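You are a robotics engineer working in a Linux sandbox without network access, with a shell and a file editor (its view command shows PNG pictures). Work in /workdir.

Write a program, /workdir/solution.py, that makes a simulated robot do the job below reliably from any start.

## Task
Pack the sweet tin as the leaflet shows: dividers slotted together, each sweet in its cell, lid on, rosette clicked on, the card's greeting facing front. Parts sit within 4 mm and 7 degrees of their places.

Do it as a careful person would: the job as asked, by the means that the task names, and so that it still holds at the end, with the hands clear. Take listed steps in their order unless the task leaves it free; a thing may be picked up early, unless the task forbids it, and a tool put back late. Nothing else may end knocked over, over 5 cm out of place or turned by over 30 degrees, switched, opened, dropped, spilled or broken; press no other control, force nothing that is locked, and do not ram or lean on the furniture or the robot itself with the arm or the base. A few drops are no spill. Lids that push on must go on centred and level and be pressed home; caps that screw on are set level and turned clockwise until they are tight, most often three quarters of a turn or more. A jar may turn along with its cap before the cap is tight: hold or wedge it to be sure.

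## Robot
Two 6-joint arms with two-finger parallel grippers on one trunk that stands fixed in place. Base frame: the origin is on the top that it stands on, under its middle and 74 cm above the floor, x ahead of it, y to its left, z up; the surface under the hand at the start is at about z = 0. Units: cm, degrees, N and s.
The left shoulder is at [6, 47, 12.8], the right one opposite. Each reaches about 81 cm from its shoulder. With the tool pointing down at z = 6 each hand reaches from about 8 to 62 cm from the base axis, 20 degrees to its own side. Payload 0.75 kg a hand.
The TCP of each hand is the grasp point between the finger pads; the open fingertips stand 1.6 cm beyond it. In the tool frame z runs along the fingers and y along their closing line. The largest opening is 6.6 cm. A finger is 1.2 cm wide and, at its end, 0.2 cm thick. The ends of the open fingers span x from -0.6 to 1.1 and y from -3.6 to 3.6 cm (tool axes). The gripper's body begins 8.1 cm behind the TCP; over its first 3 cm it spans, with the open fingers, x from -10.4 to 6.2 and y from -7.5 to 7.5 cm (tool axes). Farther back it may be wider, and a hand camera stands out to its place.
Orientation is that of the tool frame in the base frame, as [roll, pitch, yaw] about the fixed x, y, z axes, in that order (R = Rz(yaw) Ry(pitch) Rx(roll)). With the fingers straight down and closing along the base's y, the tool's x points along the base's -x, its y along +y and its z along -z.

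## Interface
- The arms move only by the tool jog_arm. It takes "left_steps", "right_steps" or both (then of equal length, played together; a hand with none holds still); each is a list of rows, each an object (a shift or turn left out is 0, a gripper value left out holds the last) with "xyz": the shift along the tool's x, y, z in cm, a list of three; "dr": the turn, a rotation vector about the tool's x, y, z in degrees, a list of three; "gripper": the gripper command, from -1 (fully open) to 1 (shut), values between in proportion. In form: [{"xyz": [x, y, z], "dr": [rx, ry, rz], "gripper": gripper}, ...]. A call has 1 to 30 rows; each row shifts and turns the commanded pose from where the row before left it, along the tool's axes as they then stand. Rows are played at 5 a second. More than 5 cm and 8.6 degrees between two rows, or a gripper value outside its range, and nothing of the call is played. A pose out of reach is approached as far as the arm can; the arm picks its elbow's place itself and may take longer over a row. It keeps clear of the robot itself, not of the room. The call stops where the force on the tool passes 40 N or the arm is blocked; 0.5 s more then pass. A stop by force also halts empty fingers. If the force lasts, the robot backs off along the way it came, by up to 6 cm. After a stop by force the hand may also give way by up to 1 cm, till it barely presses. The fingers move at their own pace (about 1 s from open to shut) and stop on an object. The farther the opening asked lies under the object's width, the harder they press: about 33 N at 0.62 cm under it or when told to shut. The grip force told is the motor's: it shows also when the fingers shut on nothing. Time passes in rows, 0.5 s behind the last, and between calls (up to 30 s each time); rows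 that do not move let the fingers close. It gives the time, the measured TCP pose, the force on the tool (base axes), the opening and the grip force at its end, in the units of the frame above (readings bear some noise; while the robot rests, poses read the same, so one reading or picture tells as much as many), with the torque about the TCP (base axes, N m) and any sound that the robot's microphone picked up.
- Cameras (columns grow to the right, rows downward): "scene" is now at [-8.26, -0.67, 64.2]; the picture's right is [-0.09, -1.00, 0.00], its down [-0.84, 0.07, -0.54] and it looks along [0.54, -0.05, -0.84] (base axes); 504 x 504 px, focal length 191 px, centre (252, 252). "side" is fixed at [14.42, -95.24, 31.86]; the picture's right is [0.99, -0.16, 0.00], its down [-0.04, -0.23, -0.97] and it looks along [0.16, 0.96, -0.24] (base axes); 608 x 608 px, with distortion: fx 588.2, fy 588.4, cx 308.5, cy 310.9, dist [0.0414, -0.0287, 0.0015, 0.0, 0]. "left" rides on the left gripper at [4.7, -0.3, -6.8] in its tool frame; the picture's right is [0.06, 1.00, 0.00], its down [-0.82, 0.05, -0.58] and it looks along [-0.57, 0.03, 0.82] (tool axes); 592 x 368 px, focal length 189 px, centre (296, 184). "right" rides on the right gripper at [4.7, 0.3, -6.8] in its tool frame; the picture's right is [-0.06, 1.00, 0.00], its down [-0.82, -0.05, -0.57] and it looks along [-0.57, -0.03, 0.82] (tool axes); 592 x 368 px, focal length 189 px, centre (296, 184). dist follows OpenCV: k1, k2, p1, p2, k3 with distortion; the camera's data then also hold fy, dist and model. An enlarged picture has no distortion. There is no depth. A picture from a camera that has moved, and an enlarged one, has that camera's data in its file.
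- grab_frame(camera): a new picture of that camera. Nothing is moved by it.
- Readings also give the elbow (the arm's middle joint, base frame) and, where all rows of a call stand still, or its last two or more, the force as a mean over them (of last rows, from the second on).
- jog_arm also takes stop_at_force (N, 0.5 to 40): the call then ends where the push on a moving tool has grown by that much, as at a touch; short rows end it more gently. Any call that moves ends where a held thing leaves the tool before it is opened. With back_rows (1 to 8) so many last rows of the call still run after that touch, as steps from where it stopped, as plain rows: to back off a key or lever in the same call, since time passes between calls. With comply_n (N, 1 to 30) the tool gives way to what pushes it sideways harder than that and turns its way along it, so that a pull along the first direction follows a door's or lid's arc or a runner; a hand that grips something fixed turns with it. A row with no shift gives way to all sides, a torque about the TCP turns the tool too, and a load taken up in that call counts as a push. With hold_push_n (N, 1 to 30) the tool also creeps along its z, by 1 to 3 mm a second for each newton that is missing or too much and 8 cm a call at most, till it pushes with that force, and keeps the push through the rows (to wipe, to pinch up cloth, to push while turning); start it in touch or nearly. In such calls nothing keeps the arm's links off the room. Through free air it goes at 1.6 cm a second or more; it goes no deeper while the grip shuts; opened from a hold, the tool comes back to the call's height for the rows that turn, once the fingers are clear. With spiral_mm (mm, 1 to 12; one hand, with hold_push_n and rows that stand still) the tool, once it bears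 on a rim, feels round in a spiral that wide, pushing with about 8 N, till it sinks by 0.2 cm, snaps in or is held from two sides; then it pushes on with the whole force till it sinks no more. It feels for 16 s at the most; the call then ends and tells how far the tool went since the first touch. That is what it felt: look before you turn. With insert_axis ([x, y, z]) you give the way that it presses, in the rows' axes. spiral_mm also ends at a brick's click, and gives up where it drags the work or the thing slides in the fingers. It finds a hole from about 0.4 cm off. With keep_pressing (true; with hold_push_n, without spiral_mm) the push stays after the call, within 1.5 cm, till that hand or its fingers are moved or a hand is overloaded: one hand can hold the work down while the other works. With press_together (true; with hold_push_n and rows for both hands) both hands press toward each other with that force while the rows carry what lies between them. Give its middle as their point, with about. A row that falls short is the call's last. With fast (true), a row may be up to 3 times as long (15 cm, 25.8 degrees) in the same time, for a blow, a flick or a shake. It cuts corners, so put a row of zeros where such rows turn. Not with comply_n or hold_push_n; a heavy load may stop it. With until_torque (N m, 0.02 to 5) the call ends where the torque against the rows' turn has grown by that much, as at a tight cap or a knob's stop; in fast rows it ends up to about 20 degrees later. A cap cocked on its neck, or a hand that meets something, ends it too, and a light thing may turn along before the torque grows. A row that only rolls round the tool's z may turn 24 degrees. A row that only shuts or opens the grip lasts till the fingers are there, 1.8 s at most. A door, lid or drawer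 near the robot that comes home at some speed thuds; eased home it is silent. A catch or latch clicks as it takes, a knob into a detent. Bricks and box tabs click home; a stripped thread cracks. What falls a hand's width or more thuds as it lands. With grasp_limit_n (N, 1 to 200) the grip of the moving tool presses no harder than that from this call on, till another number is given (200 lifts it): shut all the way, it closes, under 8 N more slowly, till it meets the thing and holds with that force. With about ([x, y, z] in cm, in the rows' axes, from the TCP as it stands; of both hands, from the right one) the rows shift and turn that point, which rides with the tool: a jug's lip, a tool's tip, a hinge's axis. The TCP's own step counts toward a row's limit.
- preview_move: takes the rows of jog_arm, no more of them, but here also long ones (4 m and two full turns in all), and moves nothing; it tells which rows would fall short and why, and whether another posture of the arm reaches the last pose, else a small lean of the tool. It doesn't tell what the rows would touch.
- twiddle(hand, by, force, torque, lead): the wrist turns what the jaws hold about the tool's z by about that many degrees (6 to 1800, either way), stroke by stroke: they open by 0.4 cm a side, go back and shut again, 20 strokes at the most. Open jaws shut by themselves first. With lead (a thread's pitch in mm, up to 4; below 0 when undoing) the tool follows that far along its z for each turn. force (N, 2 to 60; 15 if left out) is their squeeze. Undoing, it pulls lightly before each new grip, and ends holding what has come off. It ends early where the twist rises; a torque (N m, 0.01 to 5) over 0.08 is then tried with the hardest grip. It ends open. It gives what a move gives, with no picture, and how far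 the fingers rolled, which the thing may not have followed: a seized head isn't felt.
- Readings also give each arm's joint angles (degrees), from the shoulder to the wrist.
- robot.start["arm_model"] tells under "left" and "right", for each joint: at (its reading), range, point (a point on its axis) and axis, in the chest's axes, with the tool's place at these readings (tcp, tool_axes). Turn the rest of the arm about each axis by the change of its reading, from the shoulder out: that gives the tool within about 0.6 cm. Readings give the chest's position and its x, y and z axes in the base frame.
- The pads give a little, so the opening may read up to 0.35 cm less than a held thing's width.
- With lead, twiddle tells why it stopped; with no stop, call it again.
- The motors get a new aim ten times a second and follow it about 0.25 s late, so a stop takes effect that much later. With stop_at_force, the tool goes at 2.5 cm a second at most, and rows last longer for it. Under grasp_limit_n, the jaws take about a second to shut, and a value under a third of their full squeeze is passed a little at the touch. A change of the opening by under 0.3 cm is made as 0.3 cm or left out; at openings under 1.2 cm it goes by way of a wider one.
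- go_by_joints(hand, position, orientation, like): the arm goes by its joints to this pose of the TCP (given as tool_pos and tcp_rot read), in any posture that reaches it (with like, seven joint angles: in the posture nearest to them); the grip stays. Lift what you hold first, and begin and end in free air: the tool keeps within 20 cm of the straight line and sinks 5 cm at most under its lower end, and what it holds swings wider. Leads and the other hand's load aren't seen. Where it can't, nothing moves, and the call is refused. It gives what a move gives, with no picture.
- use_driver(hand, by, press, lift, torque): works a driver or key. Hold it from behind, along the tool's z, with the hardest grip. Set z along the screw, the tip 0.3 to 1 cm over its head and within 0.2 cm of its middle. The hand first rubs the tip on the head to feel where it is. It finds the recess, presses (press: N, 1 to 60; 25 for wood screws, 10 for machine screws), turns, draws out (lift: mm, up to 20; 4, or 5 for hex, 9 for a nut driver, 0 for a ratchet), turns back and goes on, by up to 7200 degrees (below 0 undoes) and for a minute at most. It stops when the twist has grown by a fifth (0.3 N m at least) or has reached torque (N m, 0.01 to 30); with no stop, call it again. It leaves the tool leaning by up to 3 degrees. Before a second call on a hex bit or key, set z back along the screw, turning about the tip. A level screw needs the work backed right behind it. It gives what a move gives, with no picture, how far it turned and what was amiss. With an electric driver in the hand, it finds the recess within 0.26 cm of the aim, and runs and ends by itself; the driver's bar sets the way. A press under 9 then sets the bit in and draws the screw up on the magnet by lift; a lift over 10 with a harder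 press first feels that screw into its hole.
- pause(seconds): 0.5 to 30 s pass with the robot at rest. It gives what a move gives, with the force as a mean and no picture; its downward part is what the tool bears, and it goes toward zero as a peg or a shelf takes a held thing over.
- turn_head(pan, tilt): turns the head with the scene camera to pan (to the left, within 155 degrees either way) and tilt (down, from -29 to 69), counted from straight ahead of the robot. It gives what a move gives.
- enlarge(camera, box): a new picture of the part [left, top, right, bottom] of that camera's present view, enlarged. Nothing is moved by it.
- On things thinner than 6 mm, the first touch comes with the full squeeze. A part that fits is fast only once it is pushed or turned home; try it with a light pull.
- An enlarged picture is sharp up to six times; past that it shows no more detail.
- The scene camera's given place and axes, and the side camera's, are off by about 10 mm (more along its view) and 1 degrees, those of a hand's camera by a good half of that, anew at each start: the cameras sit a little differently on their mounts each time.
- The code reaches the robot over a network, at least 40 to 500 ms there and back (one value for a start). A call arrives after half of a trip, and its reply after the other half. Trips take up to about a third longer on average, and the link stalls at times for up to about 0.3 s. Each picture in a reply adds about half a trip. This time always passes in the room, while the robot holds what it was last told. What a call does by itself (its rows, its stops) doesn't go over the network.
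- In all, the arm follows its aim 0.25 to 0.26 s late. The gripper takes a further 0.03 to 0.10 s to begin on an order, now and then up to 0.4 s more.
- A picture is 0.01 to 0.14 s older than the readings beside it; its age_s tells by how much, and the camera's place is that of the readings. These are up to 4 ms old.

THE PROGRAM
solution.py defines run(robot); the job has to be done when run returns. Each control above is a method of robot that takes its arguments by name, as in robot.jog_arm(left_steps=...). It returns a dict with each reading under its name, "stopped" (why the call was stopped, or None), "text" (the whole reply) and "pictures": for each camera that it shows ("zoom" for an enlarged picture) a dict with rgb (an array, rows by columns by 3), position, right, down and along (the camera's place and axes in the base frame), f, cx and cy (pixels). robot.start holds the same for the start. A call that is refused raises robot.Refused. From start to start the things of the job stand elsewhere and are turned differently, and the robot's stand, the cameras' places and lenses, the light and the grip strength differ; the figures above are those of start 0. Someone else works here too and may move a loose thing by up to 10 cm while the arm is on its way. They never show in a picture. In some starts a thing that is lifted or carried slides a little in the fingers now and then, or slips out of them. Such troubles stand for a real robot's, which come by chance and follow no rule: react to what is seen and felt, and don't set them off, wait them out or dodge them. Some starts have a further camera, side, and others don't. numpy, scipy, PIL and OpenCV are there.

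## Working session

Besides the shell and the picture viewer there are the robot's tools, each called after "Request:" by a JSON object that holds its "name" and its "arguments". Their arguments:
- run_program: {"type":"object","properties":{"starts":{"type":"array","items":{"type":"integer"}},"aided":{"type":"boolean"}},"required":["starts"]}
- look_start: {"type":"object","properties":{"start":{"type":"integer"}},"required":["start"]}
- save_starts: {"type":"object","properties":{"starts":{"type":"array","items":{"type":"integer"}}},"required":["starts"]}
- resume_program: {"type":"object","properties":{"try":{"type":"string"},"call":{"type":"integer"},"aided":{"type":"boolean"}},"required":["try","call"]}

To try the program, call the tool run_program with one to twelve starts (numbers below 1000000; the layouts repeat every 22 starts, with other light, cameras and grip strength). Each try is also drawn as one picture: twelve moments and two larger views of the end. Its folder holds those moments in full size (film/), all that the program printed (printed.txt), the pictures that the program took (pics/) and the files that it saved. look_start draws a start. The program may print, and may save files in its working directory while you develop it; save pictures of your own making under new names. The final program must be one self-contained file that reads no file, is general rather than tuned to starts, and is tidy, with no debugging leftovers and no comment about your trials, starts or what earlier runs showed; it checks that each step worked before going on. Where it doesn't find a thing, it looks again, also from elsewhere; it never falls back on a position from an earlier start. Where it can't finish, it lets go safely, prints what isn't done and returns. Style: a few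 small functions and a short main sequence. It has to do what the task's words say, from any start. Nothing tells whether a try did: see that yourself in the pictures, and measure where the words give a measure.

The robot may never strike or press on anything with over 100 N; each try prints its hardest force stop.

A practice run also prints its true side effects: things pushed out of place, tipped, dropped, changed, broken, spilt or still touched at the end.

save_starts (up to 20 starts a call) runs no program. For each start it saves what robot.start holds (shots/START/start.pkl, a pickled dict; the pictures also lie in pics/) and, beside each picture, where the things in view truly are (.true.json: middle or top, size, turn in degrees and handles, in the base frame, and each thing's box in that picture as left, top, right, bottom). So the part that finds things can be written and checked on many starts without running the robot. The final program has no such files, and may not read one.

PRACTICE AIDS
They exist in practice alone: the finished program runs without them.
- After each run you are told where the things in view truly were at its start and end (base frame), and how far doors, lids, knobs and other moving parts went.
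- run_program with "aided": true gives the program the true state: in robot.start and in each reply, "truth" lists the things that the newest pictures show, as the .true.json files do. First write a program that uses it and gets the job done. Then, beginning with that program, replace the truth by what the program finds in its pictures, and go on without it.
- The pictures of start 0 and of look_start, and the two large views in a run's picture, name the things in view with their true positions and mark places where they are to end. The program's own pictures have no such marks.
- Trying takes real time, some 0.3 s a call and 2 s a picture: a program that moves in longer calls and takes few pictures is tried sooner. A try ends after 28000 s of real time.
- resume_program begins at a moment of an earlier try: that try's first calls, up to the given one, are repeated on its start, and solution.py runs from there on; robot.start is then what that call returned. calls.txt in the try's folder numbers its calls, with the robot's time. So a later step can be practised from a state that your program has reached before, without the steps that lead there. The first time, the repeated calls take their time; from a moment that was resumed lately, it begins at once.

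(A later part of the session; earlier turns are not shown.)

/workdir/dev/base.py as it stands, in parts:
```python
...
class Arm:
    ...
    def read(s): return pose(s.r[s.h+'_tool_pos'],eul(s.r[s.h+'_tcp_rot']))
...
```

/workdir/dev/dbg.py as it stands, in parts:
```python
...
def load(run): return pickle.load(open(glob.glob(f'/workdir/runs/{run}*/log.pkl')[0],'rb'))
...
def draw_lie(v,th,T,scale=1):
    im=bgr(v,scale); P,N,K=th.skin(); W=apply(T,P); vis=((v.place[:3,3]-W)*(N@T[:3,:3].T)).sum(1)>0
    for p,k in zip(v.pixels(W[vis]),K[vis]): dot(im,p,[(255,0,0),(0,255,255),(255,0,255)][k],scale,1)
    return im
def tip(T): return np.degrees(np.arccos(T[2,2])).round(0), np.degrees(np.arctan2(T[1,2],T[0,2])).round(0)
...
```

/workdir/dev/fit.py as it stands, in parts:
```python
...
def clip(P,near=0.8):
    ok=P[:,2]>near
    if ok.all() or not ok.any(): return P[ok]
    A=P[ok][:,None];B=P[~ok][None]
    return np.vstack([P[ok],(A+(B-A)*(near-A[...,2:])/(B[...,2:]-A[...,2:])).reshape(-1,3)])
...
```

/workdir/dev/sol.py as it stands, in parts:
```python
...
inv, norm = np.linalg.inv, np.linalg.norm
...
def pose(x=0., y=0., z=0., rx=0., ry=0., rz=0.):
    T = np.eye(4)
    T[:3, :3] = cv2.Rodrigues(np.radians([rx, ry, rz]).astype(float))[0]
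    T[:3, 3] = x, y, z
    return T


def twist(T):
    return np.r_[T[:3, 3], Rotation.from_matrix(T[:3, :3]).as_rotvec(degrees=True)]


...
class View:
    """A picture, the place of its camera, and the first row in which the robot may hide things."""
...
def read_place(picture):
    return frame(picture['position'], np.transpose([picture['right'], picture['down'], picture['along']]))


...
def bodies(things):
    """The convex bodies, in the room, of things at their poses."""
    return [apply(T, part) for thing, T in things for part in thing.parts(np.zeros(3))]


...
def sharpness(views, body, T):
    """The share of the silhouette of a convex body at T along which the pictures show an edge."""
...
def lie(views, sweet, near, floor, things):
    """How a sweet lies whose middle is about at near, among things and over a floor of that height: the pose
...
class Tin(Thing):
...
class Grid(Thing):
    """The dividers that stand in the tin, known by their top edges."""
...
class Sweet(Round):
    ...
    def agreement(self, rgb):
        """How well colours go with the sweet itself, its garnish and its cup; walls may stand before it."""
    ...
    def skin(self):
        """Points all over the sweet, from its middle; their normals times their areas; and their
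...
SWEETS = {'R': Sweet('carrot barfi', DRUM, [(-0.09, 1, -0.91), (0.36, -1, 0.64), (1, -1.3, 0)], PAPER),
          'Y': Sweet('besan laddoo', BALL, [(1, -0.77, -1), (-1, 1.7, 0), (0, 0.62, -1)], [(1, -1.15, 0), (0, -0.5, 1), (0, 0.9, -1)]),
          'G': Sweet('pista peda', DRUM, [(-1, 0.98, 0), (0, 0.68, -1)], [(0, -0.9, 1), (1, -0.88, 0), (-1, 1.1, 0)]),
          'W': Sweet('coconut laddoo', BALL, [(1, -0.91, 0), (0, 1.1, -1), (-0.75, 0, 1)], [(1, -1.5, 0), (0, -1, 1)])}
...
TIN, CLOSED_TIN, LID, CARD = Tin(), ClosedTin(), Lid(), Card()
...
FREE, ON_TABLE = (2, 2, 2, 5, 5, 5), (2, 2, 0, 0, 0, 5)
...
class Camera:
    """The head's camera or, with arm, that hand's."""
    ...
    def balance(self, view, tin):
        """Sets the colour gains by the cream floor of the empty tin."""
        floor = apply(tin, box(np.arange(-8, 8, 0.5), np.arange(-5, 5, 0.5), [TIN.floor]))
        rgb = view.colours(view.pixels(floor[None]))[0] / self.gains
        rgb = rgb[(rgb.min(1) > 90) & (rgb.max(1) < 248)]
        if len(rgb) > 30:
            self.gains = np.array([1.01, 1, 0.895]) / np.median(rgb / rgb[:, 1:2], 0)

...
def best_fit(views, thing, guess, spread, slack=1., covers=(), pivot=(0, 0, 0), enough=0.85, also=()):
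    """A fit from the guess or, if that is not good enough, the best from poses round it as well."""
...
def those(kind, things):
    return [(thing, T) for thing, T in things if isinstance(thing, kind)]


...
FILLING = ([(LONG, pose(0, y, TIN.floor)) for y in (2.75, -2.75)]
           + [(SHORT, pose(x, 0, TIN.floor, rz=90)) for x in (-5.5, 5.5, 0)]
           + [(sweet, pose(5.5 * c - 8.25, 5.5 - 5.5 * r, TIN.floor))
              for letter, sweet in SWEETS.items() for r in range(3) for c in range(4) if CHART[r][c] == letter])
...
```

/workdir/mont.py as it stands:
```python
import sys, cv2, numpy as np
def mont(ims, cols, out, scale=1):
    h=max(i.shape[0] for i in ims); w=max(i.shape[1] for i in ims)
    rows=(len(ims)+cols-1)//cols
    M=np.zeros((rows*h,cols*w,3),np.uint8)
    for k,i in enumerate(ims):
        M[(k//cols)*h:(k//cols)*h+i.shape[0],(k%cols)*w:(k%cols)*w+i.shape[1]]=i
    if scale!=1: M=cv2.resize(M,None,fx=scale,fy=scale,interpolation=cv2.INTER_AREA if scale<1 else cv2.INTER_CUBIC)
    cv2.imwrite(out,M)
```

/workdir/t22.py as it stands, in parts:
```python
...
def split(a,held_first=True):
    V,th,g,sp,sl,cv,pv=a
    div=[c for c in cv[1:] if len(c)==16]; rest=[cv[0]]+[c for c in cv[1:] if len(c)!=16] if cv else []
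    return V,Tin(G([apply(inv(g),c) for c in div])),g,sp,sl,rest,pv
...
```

Request:
{"name": "run_program", "arguments": {"starts": [100,101,102,103]}}

```text
start 100: the program ran to its end; ended at 2244 s after 1470 calls; force stops 0; side effects: none; picture: runs/043_start100/film.png
truly, at the start (base frame, cm): sweet tin middle [43.6, 1.1, 2.3], turned -86.0 degrees; long divider middle [47.8, 30.5, 1.6], turned -90.0 degrees; long divider middle [51.3, 30.5, 1.6], turned -90.0 degrees; short divider middle [25.3, -23.0, 1.6], turned -90.0 degrees; short divider middle [28.7, -23.0, 1.6], turned -90.0 degrees; short divider middle [32.1, -23.0, 1.6], turned -90.0 degrees; carrot barfi middle [27.4, 38.4, 2.1], turned 96.0 degrees; pista peda middle [26.8, 32.7, 2.1], turned -101.0 degrees; coconut laddoo middle [26.8, 20.0, 2.1], turned 98.0 degrees; carrot barfi middle [33.8, 41.0, 2.1], turned -168.0 degrees; besan laddoo middle [16.5, 22.7, 1.7], turned -16.0 degrees; carrot barfi middle [40.8, 41.0, 2.1], turned 51.0 degrees; besan laddoo middle [12.6, 30.5, 1.7], turned 173.0 degrees; pista peda middle [20.5, 34.8, 1.7], turned -177.0 degrees; coconut laddoo middle [33.8, 20.0, 2.1], turned 4.0 degrees; besan laddoo middle [40.8, 34.0, 2.1], turned 98.0 degrees
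truly, at the end (base frame, cm): sweet tin middle [21.3, 0.3, 2.3], turned -89.0 degrees; long divider middle [24.0, 0.4, 1.8], turned -89.0 degrees; long divider middle [18.5, 0.4, 1.8], turned -89.0 degrees; short divider middle [21.2, 5.8, 1.8], turned -179.0 degrees; short divider middle [21.4, -5.1, 1.8], turned -179.0 degrees; short divider middle [21.2, 0.4, 1.8], turned -179.0 degrees; carrot barfi middle [26.9, -7.7, 2.3], turned -113.0 degrees; pista peda middle [21.4, -8.1, 2.3], turned -132.0 degrees; coconut laddoo middle [15.6, 8.5, 2.3], turned 99.0 degrees; carrot barfi middle [26.6, 8.6, 2.3], turned 73.0 degrees; besan laddoo middle [21.3, -2.4, 2.3], turned 14.0 degrees; carrot barfi middle [21.3, 3.0, 2.3], turned 22.0 degrees; besan laddoo middle [15.6, 3.0, 2.3], turned -141.0 degrees; pista peda middle [15.9, -2.6, 2.3], turned -161.0 degrees; coconut laddoo middle [26.9, -2.4, 2.3], turned 49.0 degrees; besan laddoo middle [21.1, 8.5, 2.3], turned 131.0 degrees
Not done, as no coconut laddoo is to be seen: coconut laddoo, lid, rosette, card

start 101: the program ran to its end; ended at 1768 s after 1289 calls; force stops 0; side effects: none; picture: runs/043_start101/film.png
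truly, at the start (base frame, cm): sweet tin middle [43.0, 5.7, 2.3], turned -92.0 degrees; long divider middle [47.8, 35.5, 1.6], turned -90.0 degrees; long divider middle [51.3, 35.5, 1.6], turned -90.0 degrees; short divider middle [25.3, -18.0, 1.6], turned -90.0 degrees; short divider middle [28.7, -18.0, 1.6], turned -90.0 degrees; short divider middle [32.1, -18.0, 1.6], turned -90.0 degrees; carrot barfi middle [14.9, 32.0, 1.7], turned 157.0 degrees; pista peda middle [26.8, 32.0, 2.1], turned 4.0 degrees; coconut laddoo middle [26.8, 25.0, 2.1], turned 98.0 degrees; carrot barfi middle [18.9, 50.2, 1.7], turned 128.0 degrees; besan laddoo middle [26.8, 39.0, 2.1], turned -43.0 degrees; carrot barfi middle [40.8, 46.0, 2.1], turned 51.0 degrees; besan laddoo middle [33.3, 44.9, 2.1], turned -155.0 degrees; pista peda middle [33.8, 32.0, 2.1], turned -121.0 degrees; coconut laddoo middle [33.8, 25.0, 2.1], turned 4.0 degrees; besan laddoo middle [40.8, 39.0, 2.1], turned 98.0 degrees
truly, at the end (base frame, cm): sweet tin middle [19.1, 3.9, 2.3], turned -90.0 degrees; long divider middle [21.9, 4.0, 1.8], turned -90.0 degrees; long divider middle [16.4, 3.8, 1.8], turned -90.0 degrees; short divider middle [19.2, 9.4, 1.8], turned -177.0 degrees; short divider middle [19.2, -1.6, 1.8], turned -179.0 degrees; short divider middle [19.2, 3.8, 1.8], turned -179.0 degrees; carrot barfi middle [19.2, 6.5, 2.3], turned 173.0 degrees; pista peda middle [19.3, -4.7, 2.3], turned -55.0 degrees; coconut laddoo middle [24.5, 1.2, 2.3], turned 144.0 degrees; carrot barfi middle [24.6, -4.4, 2.3], turned -112.0 degrees; besan laddoo middle [13.5, 6.6, 2.3], turned -58.0 degrees; carrot barfi middle [24.6, 12.2, 2.3], turned -83.0 degrees; besan laddoo middle [19.0,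 12.3, 2.3], turned 146.0 degrees; pista peda middle [24.6, 6.7, 2.3], turned 55.0 degrees; coconut laddoo middle [13.7, -4.4, 2.3], turned -126.0 degrees; besan laddoo middle [19.1, 1.0, 2.3], turned 88.0 degrees

start 102: the program ran to its end; ended at 1543 s after 1167 calls; force stops 0; side effects: none; picture: runs/043_start102/film.png
truly, at the start (base frame, cm): sweet tin middle [40.5, 0.9, 2.3], turned -96.0 degrees; long divider middle [47.8, 30.5, 1.6], turned -90.0 degrees; long divider middle [51.3, 30.5, 1.6], turned -90.0 degrees; short divider middle [25.3, -23.0, 1.6], turned -90.0 degrees; short divider middle [28.7, -23.0, 1.6], turned -90.0 degrees; short divider middle [32.1, -23.0, 1.6], turned -90.0 degrees; carrot barfi middle [26.8, 41.0, 2.1], turned -90.0 degrees; pista peda middle [16.4, 28.0, 1.7], turned 22.0 degrees; coconut laddoo middle [26.8, 20.0, 2.1], turned 98.0 degrees; carrot barfi middle [33.8, 41.0, 2.1], turned -168.0 degrees; besan laddoo middle [26.8, 34.0, 2.1], turned -43.0 degrees; carrot barfi middle [40.8, 41.0, 2.1], turned 51.0 degrees; besan laddoo middle [33.1, 28.6, 2.1], turned 72.0 degrees; pista peda middle [12.8, 36.1, 1.7], turned 122.0 degrees; coconut laddoo middle [33.8, 20.0, 2.1], turned 4.0 degrees; besan laddoo middle [40.8, 34.0, 2.1], turned 98.0 degrees
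truly, at the end (base frame, cm): sweet tin middle [18.5, 1.0, 2.3], turned -89.0 degrees; long divider middle [21.3, 1.1, 1.8], turned -89.0 degrees; long divider middle [15.8, 1.0, 1.8], turned -89.0 degrees; short divider middle [18.4, 6.5, 1.8], turned -179.0 degrees; short divider middle [18.6, -4.5, 1.8], turned -179.0 degrees; short divider middle [18.5, 1.0, 1.8], turned -179.0 degrees; carrot barfi middle [23.9, 9.2, 2.3], turned 149.0 degrees; pista peda middle [18.8, -7.3, 2.3], turned 22.0 degrees; coconut laddoo middle [13.0, -7.2, 2.3], turned -172.0 degrees; carrot barfi middle [24.1, -7.2, 2.3], turned -17.0 degrees; besan laddoo middle [18.4, 9.4, 2.3], turned -72.0 degrees; carrot barfi middle [18.5, 3.8, 2.3], turned 21.0 degrees; besan laddoo middle [18.5, -1.7, 2.3], turned 57.0 degrees; pista peda middle [13.2, -1.7, 2.3], turned 152.0 degrees; coconut laddoo middle [24.0, -1.7, 2.3], turned 50.0 degrees; besan laddoo middle [13.0, 3.8, 2.3], turned 83.0 degrees

start 103: the program ran to its end; ended at 1672 s after 1116 calls; force stops 0; side effects: none; picture: runs/043_start103/film.png
truly, at the start (base frame, cm): sweet tin middle [40.5, -3.3, 2.3], turned -93.0 degrees; long divider middle [47.8, 25.5, 1.6], turned -90.0 degrees; long divider middle [51.3, 25.5, 1.6], turned -90.0 degrees; short divider middle [25.3, -28.0, 1.6], turned -90.0 degrees; short divider middle [28.7, -28.0, 1.6], turned -90.0 degrees; short divider middle [32.1, -28.0, 1.6], turned -90.0 degrees; carrot barfi middle [15.6, 22.4, 1.7], turned 164.0 degrees; pista peda middle [26.8, 22.0, 2.1], turned 4.0 degrees; coconut laddoo middle [26.8, 15.0, 2.1], turned 98.0 degrees; carrot barfi middle [12.1, 28.5, 1.7], turned 100.0 degrees; besan laddoo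 middle [28.0, 34.4, 2.1], turned -176.0 degrees; carrot barfi middle [40.8, 36.0, 2.1], turned 51.0 degrees; besan laddoo middle [29.5, 28.1, 2.1], turned -112.0 degrees; pista peda middle [19.9, 30.1, 1.7], turned -74.0 degrees; coconut laddoo middle [33.8, 15.0, 2.1], turned 4.0 degrees; besan laddoo middle [40.8, 29.0, 2.1], turned 98.0 degrees
truly, at the end (base frame, cm): sweet tin middle [20.4, -2.3, 2.3], turned -92.0 degrees; long divider middle [23.1, -2.4, 1.8], turned -92.0 degrees; long divider middle [17.6, -2.2, 1.8], turned -92.0 degrees; short divider middle [20.5, 3.2, 1.8], turned 178.0 degrees; short divider middle [20.2, -7.8, 1.8], turned 178.0 degrees; short divider middle [20.3, -2.3, 1.8], turned 178.0 degrees; carrot barfi middle [25.6, -10.8, 2.3], turned 13.0 degrees; pista peda middle [20.1, -10.7, 2.3], turned -172.0 degrees; coconut laddoo middle [15.1, 6.1, 2.3], turned 112.0 degrees; carrot barfi middle [20.5, 0.5, 2.3], turned 99.0 degrees; besan laddoo middle [20.6, 5.9, 2.3], turned 153.0 degrees; carrot barfi middle [26.0, 5.9, 2.3], turned -69.0 degrees; besan laddoo middle [14.9, 0.6, 2.3], turned -98.0 degrees; pista peda middle [14.7, -4.8, 2.3], turned -60.0 degrees; coconut laddoo middle [14.7, -10.6, 2.3], turned 94.0 degrees; besan laddoo middle [20.2, -5.0, 2.3], turned 80.0 degrees
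```

View /workdir/runs/043_start100/film.png

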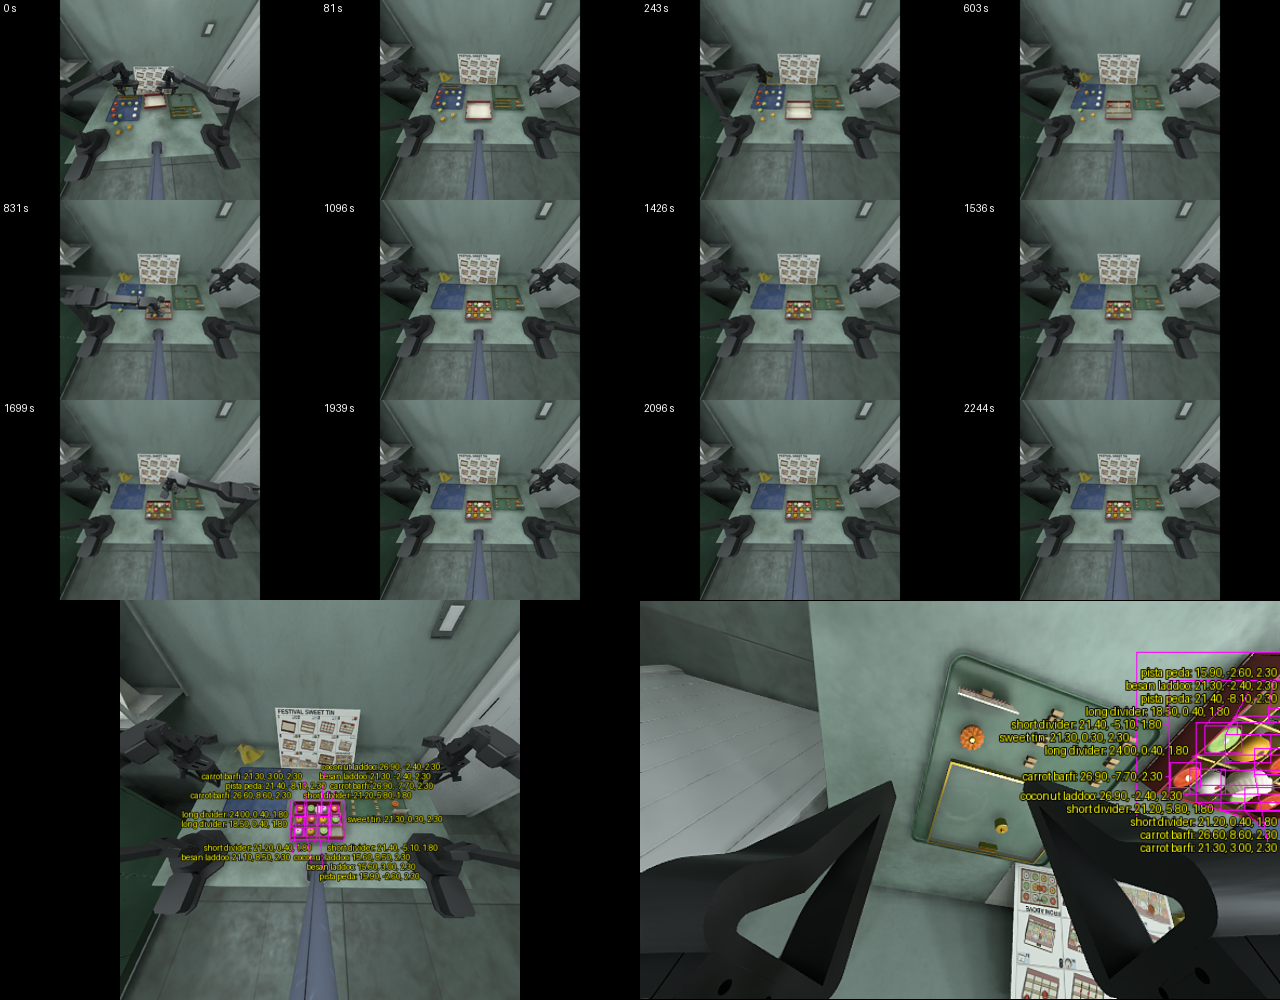

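```bash
cd /workdir; ls runs/043_start100; wc -l runs/043_start100/calls.txt; grep -n -i 'stop\|left the' runs/043_start100/calls.txt | head; sed -n '1,3p' runs/043_start100/calls.txt | cut -c1-300; ls runs/043_start100/pics | wc -l; cat calls.py
```

```text
calls.txt
film
film.png
pics
printed.txt
solution.py
1470 runs/043_start100/calls.txt
1 0.8 s go_by_joints
2 4.0 s jog_arm
3 4.8 s go_by_joints
1350
import sys; sys.path.insert(0,'/workdir/dev')
from dbg import *
log=load(sys.argv[1])
for i in range(int(sys.argv[2]),int(sys.argv[3])):
    k,a,r,_=log[i]
    if k in('jog_arm','go_by_joints') and isinstance(r,dict):
        s='left' if ('left_steps' in a or a.get('hand')=='left') else 'right'
        print(i,k[:2],s[0],len(a.get(s+'_steps',[])),r[s+'_tool_pos'],r[s+'_tcp_rot'],r[s+'_ft_force'],r[s+'_grip_width'],r[s+'_joint angles'],(r['stopped'] or '')[:30],[l[:150] for l in r['text'].split('\n') if 'reach' in l])
```

```bash
cd /workdir; python - <<'E'
import glob,json,sys,cv2,numpy as np
sys.path.insert(0,'.')
from mont import mont
F=sorted(glob.glob('runs/043_start100/pics/*.png'),key=lambda f:int(f.split('/')[-1].split('_')[0]))
print(len(F)); 
out=[]
for f in F[330:]:
    j=json.load(open(f[:-4]+'.json')); out.append(f"{f.split('/')[-1][:-4]}:{j['f']:.0f}")
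print(' '.join(out)[:5000]); print(json.load(open(F[-1][:-4]+'.json')))
E
awk '{printf "%s %s %s; ", $1,$2,substr($4,1,4)}' runs/043_start100/calls.txt | tr ';' '\n' | sed -n '790,900p' | tr '\n' ';'
```

```text
675
796_zoom:700 798_left:189 799_zoom:610 804_left:189 805_zoom:605 809_left:189 810_zoom:610 812_left:189 813_zoom:610 817_left:189 818_zoom:799 825_left:189 826_zoom:903 829_left:189 830_zoom:732 832_left:189 833_zoom:577 838_left:189 839_zoom:574 841_left:189 842_zoom:574 844_left:189 845_zoom:574 849_left:189 850_zoom:842 856_left:189 857_zoom:903 860_left:189 861_zoom:732 863_left:189 864_zoom:589 875_scene:189 876_zoom:1013 877_scene:189 878_zoom:700 879_zoom:755 880_zoom:661 881_zoom:881 882_zoom:952 883_zoom:850 884_scene:189 885_zoom:700 886_zoom:755 887_zoom:661 888_zoom:881 889_zoom:952 890_zoom:850 894_left:189 895_zoom:722 898_left:189 899_zoom:644 902_left:189 903_zoom:621 907_right:189 908_zoom:687 911_right:189 912_zoom:725 915_right:189 916_zoom:782 921_right:189 922_zoom:725 925_right:189 926_zoom:809 929_right:189 930_zoom:903 935_left:189 938_left:189 942_left:189 945_left:189 949_right:189 952_right:189 956_right:189 960_right:189 964_left:189 965_zoom:722 968_left:189 969_zoom:650 972_left:189 973_zoom:629 977_scene:189 978_zoom:1013 979_scene:189 980_zoom:700 981_zoom:755 982_zoom:661 983_zoom:881 984_zoom:952 985_zoom:850 986_scene:189 987_zoom:700 988_zoom:755 989_zoom:661 990_zoom:881 991_zoom:952 992_zoom:850 995_left:189 996_zoom:710 999_left:189 1000_zoom:643 1003_left:189 1004_zoom:621 1008_right:189 1009_zoom:682 1012_right:189 1013_zoom:732 1016_right:189 1017_zoom:782 1021_right:189 1022_zoom:722 1026_right:189 1027_zoom:805 1030_right:189 1031_zoom:904 1036_left:189 1039_left:189 1043_left:189 1046_left:189 1050_right:189 1053_right:189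 1057_right:189 1060_right:189 1065_left:189 1066_zoom:725 1069_left:189 1070_zoom:662 1073_left:189 1074_zoom:636 1078_scene:189 1079_zoom:1013 1080_scene:189 1081_zoom:700 1082_zoom:755 1083_zoom:666 1084_zoom:881 1085_zoom:952 1086_zoom:850 1087_scene:189 1088_zoom:700 1089_zoom:755 1090_zoom:666 1091_zoom:881 1092_zoom:952 1093_zoom:850 1096_left:189 1097_zoom:725 1100_left:189 1101_zoom:656 1104_left:189 1105_zoom:636 1109_right:189 1110_zoom:722 1113_right:189 1114_zoom:805 1117_right:189 1118_zoom:903 1123_left:189 1126_left:189 1130_left:189 1133_left:189 1138_right:189 1141_right:189 1145_right:189 1148_right:189 1152_left:189 1153_zoom:717 1156_left:189 1157_zoom:662 1160_left:189 1161_zoom:632 1165_scene:189 1166_zoom:1013 1167_scene:189 1168_zoom:700 1169_zoom:755 1170_zoom:661 1171_zoom:881 1172_zoom:952 1173_zoom:850 1174_scene:189 1175_zoom:700 1176_zoom:755 1177_zoom:661 1178_zoom:881 1179_zoom:952 1180_zoom:850 1183_left:189 1184_zoom:717 1187_left:189 1188_zoom:654 1191_left:189 1192_zoom:629 1196_right:189 1197_zoom:722 1200_right:189 1201_zoom:809 1204_right:189 1205_zoom:888 1210_left:189 1213_left:189 1217_left:189 1220_left:189 1224_right:189 1227_right:189 1232_right:189 1235_right:189 1239_left:189 1240_zoom:722 1243_left:189 1244_zoom:662 1247_left:189 1248_zoom:636 1252_scene:189 1253_zoom:1013 1254_scene:189 1255_zoom:700 1256_zoom:755 1257_zoom:661 1258_zoom:881 1259_zoom:952 1260_zoom:850 1261_scene:189 1262_zoom:700 1263_zoom:755 1264_zoom:661 1265_zoom:881 1266_zoom:952 1267_zoom:850 1270_left:189 1271_zoom:717 1274_left:189 1275_zoom:650 1278_left:189 1279_zoom:632 1283_right:189 1284_zoom:717 1287_right:189 1288_zoom:800 1291_right:189 1292_zoom:888 1296_right:189 1297_zoom:676 1300_right:189 1301_zoom:725 1304_right:189 1305_zoom:773 1309_left:189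 1312_left:189 1316_left:189 1320_left:189 1324_right:189 1327_right:189 1331_right:189 1334_right:189 1338_left:189 1339_zoom:722 1342_left:189 1343_zoom:654 1346_left:189 1347_zoom:632 1351_left:189 1352_zoom:666 1359_scene:189 1360_zoom:1013 1361_scene:189 1362_zoom:700 1363_zoom:755 1364_zoom:661 1365_zoom:881 1366_zoom:952 1367_zoom:850 1368_scene:189 1369_zoom:700 1370_zoom:755 1371_zoom:661 1372_zoom:881 1373_zoom:952 1374_zoom:850 1377_left:189 1378_zoom:725 1381_left:189 1382_zoom:650 1385_left:189 1386_zoom:629 1390_right:189 1391_zoom:717 1394_right:189 1395_zoom:805 1398_right:189 1399_zoom:892 1404_left:189 1407_left:189 1411_left:189 1414_left:189 1418_right:189 1421_right:189 1425_right:189 1428_right:189 1433_left:189 1434_zoom:725 1437_left:189 1438_zoom:658 1441_left:189 1442_zoom:632 1446_scene:189 1447_zoom:1013 1448_scene:189 1449_zoom:700 1450_zoom:755 1451_zoom:661 1452_zoom:881 1453_zoom:952 1454_zoom:850 1455_scene:189 1456_zoom:700 1457_zoom:755 1458_zoom:661 1459_zoom:881 1460_zoom:952 1461_zoom:850 1464_left:189 1465_zoom:722 1468_left:189 1469_zoom:654 1472_left:189 1473_zoom:632 1477_right:189 1478_zoom:722 1481_right:189 1482_zoom:805 1485_right:189 1486_zoom:892 1491_left:189 1494_left:189 1498_left:189 1501_left:189 1505_right:189 1508_right:189 1512_right:189 1515_right:189 1520_left:189 1521_zoom:722 1524_left:189 1525_zoom:654 1528_left:189 1529_zoom:632
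{'position': [15.94, -7.01, 17.54], 'right': [-0.588, 0.805, -0.0779], 'down': [0.6194, 0.5103, 0.5967], 'along': [0.5201, 0.3026, -0.7986], 'f': 632.3, 'cx': 291.0, 'cy': 180.7, 'age_s': 0.089}
 790 1045.9 grab; 791 1046.0 enla; 792 1049.3 jog_; 793 1049.4 grab; 794 1049.6 enla; 795 1051.8 jog_; 796 1052.8 jog_; 797 1055.4 jog_; 798 1055.5 grab; 799 1055.7 enla; 800 1058.1 jog_; 801 1058.2 prev; 802 1058.2 prev; 803 1059.9 jog_; 804 1063.3 jog_; 805 1063.4 grab; 806 1063.5 enla; 807 1065.5 jog_; 808 1067.1 jog_; 809 1067.2 grab; 810 1067.3 enla; 811 1069.6 jog_; 812 1069.7 grab; 813 1069.8 enla; 814 1072.1 jog_; 815 1074.3 jog_; 816 1076.9 jog_; 817 1083.9 jog_; 818 1085.1 jog_; 819 1086.1 jog_; 820 1087.0 go_b; 821 1091.1 jog_; 822 1092.2 turn; 823 1092.3 grab; 824 1093.0 enla; 825 1093.2 grab; 826 1093.3 enla; 827 1093.5 enla; 828 1093.6 enla; 829 1093.8 enla; 830 1093.9 enla; 831 1094.0 enla; 832 1095.5 grab; 833 1095.7 enla; 834 1095.8 enla; 835 1095.9 enla; 836 1096.1 enla; 837 1096.2 enla; 838 1096.3 enla; 839 1105.0 jog_; 840 1105.1 prev; 841 1111.8 jog_; 842 1111.8 grab; 843 1112.0 enla; 844 1112.1 prev; 845 1117.2 jog_; 846 1117.2 grab; 847 1117.4 enla; 848 1117.5 prev; 849 1122.5 jog_; 850 1122.6 grab; 851 1122.8 enla; 852 1128.5 jog_; 853 1128.6 prev; 854 1133.7 jog_; 855 1133.7 grab; 856 1133.9 enla; 857 1134.0 prev; 858 1139.0 jog_; 859 1139.1 grab; 860 1139.3 enla; 861 1139.4 prev; 862 1144.4 jog_; 863 1144.5 grab; 864 1144.6 enla; 865 1146.1 prev; 866 1152.8 jog_; 867 1155.1 jog_; 868 1155.2 grab; 869 1155.3 enla; 870 1155.5 prev; 871 1160.5 jog_; 872 1160.6 grab; 873 1160.7 enla; 874 1160.9 prev; 875 1165.9 jog_; 876 1166.0 grab; 877 1166.1 enla; 878 1174.2 jog_; 879 1175.2 jog_; 880 1175.3 prev; 881 1178.5 jog_; 882 1178.5 grab; 883 1178.7 prev; 884 1181.5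 jog_; 885 1181.6 grab; 886 1181.7 prev; 887 1188.4 jog_; 888 1189.4 jog_; 889 1189.5 grab; 890 1189.6 prev; 891 1193.6 jog_; 892 1193.7 grab; 893 1197.2 jog_; 894 1197.3 prev; 895 1200.7 jog_; 896 1200.8 grab; 897 1200.9 prev; 898 1203.7 jog_; 899 1203.9 grab; 900 1204.1 prev;
```

```bash
cd /workdir; python - <<'E'
import glob,json,sys,cv2,numpy as np
sys.path.insert(0,'.')
from mont import mont
d='runs/043_start100/pics/'
ims=[cv2.imread(d+f'{k}_zoom.png') for k in (895,899,903,965,969,973,876)]
ims[-1]=cv2.resize(ims[-1][60:430],(504,370))
ims+=[cv2.imread(d+'938_left.png')]
mont([cv2.resize(i,None,fx=.8,fy=.8) for i in ims],3,'v/a.png')
E
```

```text
(no output)
```

View /workdir/v/a.png

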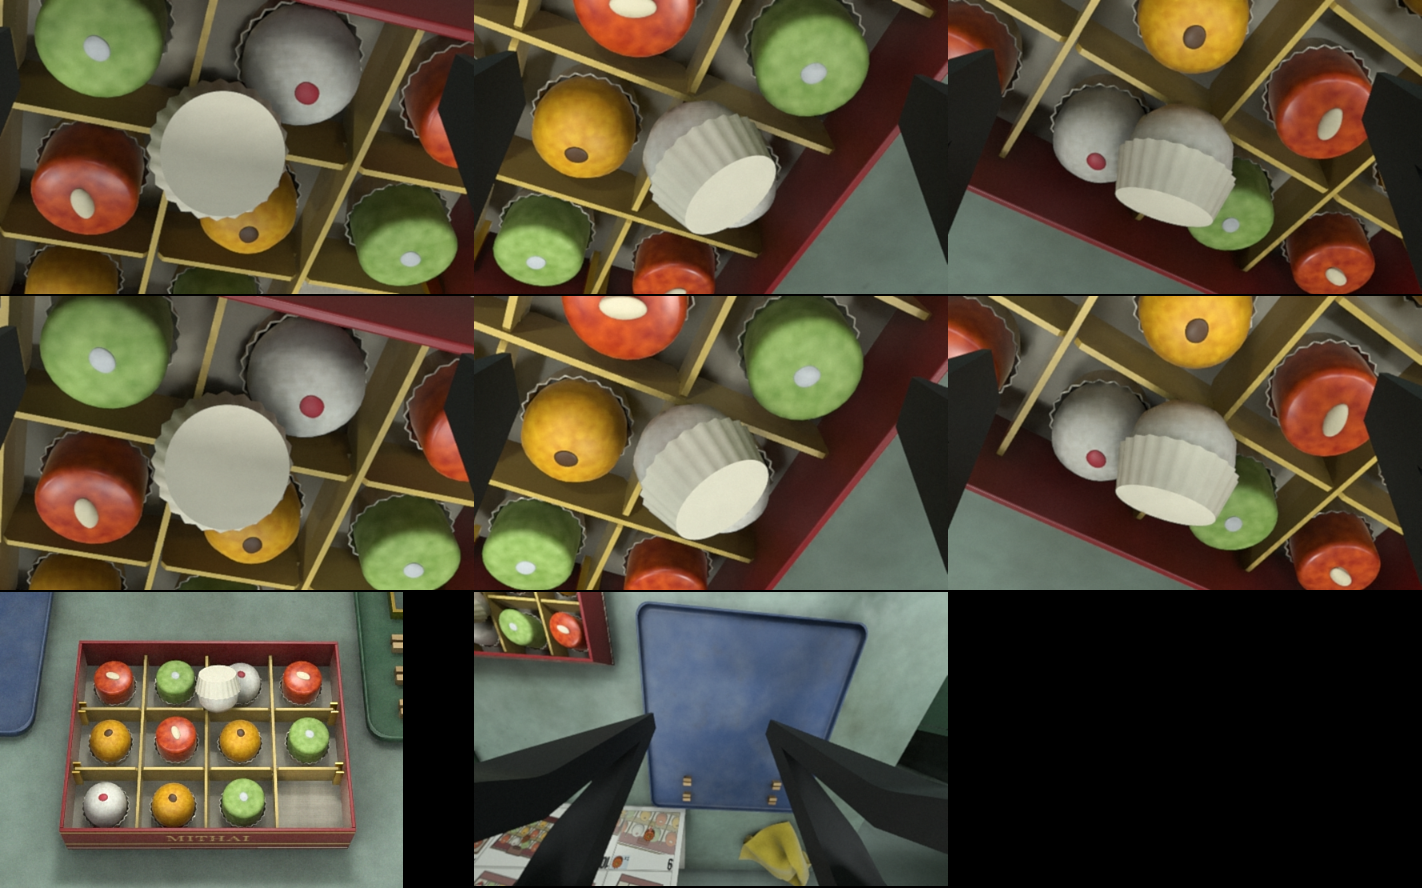

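```bash
cd /workdir; cat lietest.py; cat > case100.py <<'E'
import sys; sys.path.insert(0,'/workdir/dev')
from dbg import *
d='runs/043_start100/pics/'
def P(n):
    f=glob.glob(d+f'{n:03d}_*.png')[0]; p=json.load(open(f[:-4]+'.json')); p['rgb']=cv2.imread(f)[...,::-1]; return p
tin=pose(21.3,0.3,0,rz=-89)
def gains(side):
    S=Camera(None)
    F=sorted(glob.glob(d+f'*_{side}.png'),key=lambda f:int(f.split('/')[-1].split('_')[0]))
    for f in F:
        n=int(f.split('/')[-1].split('_')[0])
        if 70<n<190:
            v=View(P(n),read_place(P(n)),S.gains); fit=best_fit([v],TIN,tin,FREE,3.)
            if fit.quality>.7: S.balance(v,fit.pose); print(n,S.gains)
    return S.gains
packed=FILLING[:-1]
def views(ns,g):
    out=[]
    for n in ns:
        v=View(P(n-1),read_place(P(n-1)),g); v.robot_row=150
        cov=bodies([(t,tin@p) for t,p in those(Sweet,packed)])
        fit=best_fit([v],Tin(Grid(those(Divider,packed))),tin,FREE,2.5,cov); print(n,fit.quality,twist(inv(tin)@fit.pose))
        out.append(View(P(n),tin@inv(fit.pose)@read_place(P(n)),g))
    return out
if __name__=='__main__':
    g=gains('left'); V=views((895,899,903),g); pickle.dump([(v.rgb,v.f,v.centre,v.place) for v in V],open('case100.pkl','wb'))
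    things=[(TIN,tin)]+[(t,tin@p) for t,p in packed]; W=SWEETS['W']
    L,s=lie(V,W,np.array([24,0,4.]),.6,things); print(L[:3,3],tip(L),s,sharpness(V,W.skin()[0],L))
    ims=[draw_lie(v,W,L) for v in V]+[(np.dstack([a.clip(-1,1)*127+128 for a in W.agreement(v.rgb)])).astype(np.uint8) for v in V]
    mont([cv2.resize(i,None,fx=.8,fy=.8) for i in ims],3,'v/a.png')
E
python case100.py
```

```text
import sys,re; sys.path.insert(0,'/workdir/dev')
from dbg import *
import sol
def cases(pat='runs/0[34]*_*',views='[23]'):
  for d in sorted(glob.glob(pat)):
    if d[5:8]<'037': continue
    run=d[5:]; seen=[]; tin=None; n=0
    for l in open(d+'/printed.txt'):
        if l.startswith(('tin [','ready')): tin=pose(*np.array(re.findall(r'\[([^\]]*)\]',l)[0].split(),float))
        m=re.search(r'#(\d+) lie '+views,l)
        if not m: continue
        V,th,L,near,_,others,s=refit(run,m[1])
        if any(nn==th.name and norm(L[:3,3]-p)<.6 and abs(t-tip(L)[0])<15 for nn,p,t in seen): continue
        seen.append((th.name,L[:3,3],tip(L)[0]))
        if run[:3]>='040': T=[(things()[n],P) for n,P in others]
        else: T=[(TIN,tin)]+[(t,tin@P) for t,P in STEPS[:5]]+[(th,P) for P in others]
        yield run,m[1],V,th,L,near,T,s
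def edge_share(views,sweet,L):
    out=[]
    for v in views:
        P,N,_=outline(v,[sweet.skin()[0]],L)
        if not len(P): continue
        px=v.pixels(apply(L,P)); cm=v.f/norm(L[:3,3]-v.place[:3,3])
        rgb=v.colours(px[:,None]+N[:,None]*(cm*np.array([-.3,-.15,0,.15,.3]))[:,None])
        step=(norm(rgb[:,2:]-rgb[:,:-2],axis=-1)/(norm(rgb[:,1:-1],axis=-1)+30)).max(1)
        out.append(step[~robot_black(rgb).any(1)])
    out=np.concatenate(out); return [np.mean(out>t).round(2) for t in (.1,.15,.2)]
if __name__=='__main__':
  R=[]
  for run,k,V,th,L,near,T,s in cases(*sys.argv[1:]):
    M,t=lie(V,th,near,.6*(TIN.beyond(apply(inv(T[0][1]),near))<0),T); e=edge_share(V,th,M)
    print(run[1:3],run[9:],k,th.name[:3],M[:3,3].round(1),'was %d %.1f now %d %.1f'%(tip(L)[0],s,tip(M)[0],t),*e,flush=True); R.append((run,k,M,t))
  pickle.dump(R,open('/tmp/lies.pkl','wb'))
88 [1.   1.   0.95]
91 [1.   1.   0.94]
95 [1.   1.   0.95]
98 [1.01 1.   0.98]
103 [1.   1.   0.97]
107 [1.   1.   0.95]
161 [1.   1.   0.97]
166 [1.   1.   0.98]
173 [1.   1.   0.99]
183 [1.   1.   0.98]
895 0.6578140998881077 [ 1.43  0.26  0.11  4.25 -1.86  0.67]
899 0.6952569094390085 [ 1.45  0.03  0.75  3.17 -1.53 -0.  ]
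903 0.7307555752225061 [ 1.74 -0.22  0.67  2.21 -3.85  0.42]
[24.68 -0.51  4.07] (np.float64(176.0), np.float64(-179.0)) 1.7408888798136608 0.751101321585903
```

View /workdir/v/a.png

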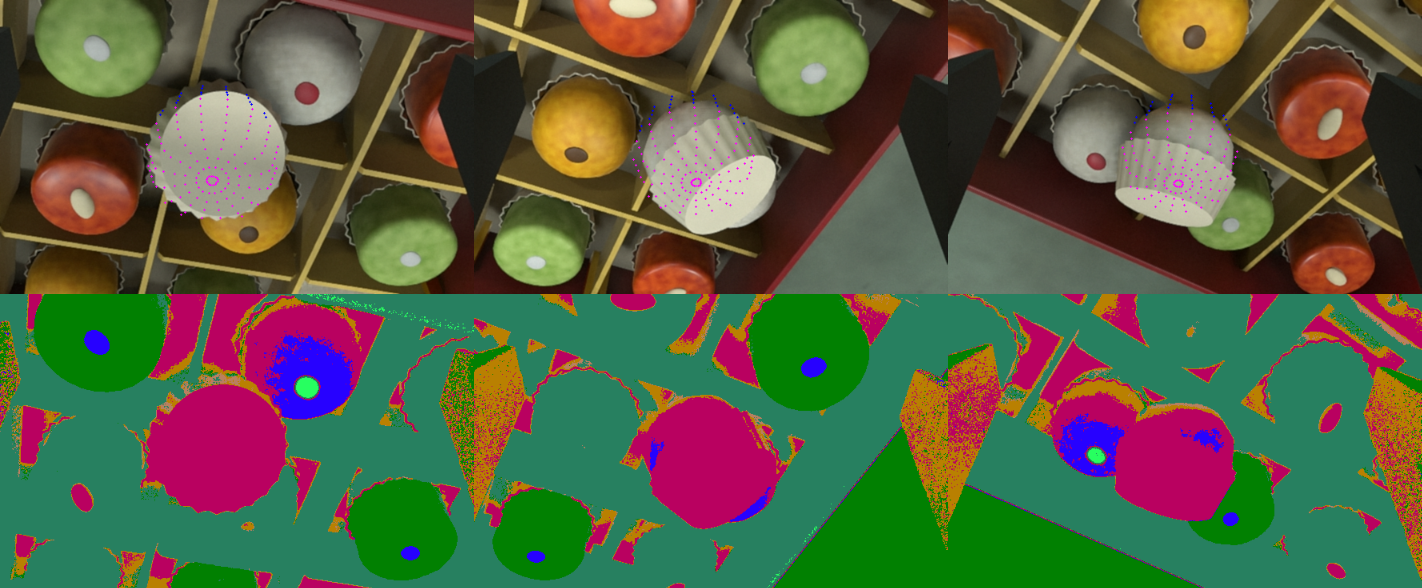

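```bash
cd /workdir; python - <<'E'
import glob,sys,cv2
sys.path.insert(0,'.')
from mont import mont
ims=[]
for s in (101,102,103):
    d=f'runs/043_start{s}/'; print(s,repr(open(d+'printed.txt').read()[:200]),sorted(glob.glob(d+'film/*'))[-3:])
    F=sorted(glob.glob(d+'pics/*.png'),key=lambda f:int(f.split('/')[-1].split('_')[0]))
    ims+=[cv2.resize(cv2.imread(f),(474,294)) for f in F[-2:]]
    im=cv2.imread(d+'film.png'); ims.append(cv2.resize(im[600:,640:],(474,294)))
mont(ims,3,'v/a.png')
E
```

```text
101 '' ['runs/043_start101/film/09_1410s.png', 'runs/043_start101/film/10_1542s.png', 'runs/043_start101/film/11_1768s.png']
102 '' ['runs/043_start102/film/09_1191s.png', 'runs/043_start102/film/10_1340s.png', 'runs/043_start102/film/11_1543s.png']
103 '' ['runs/043_start103/film/09_1213s.png', 'runs/043_start103/film/10_1513s.png', 'runs/043_start103/film/11_1672s.png']
```

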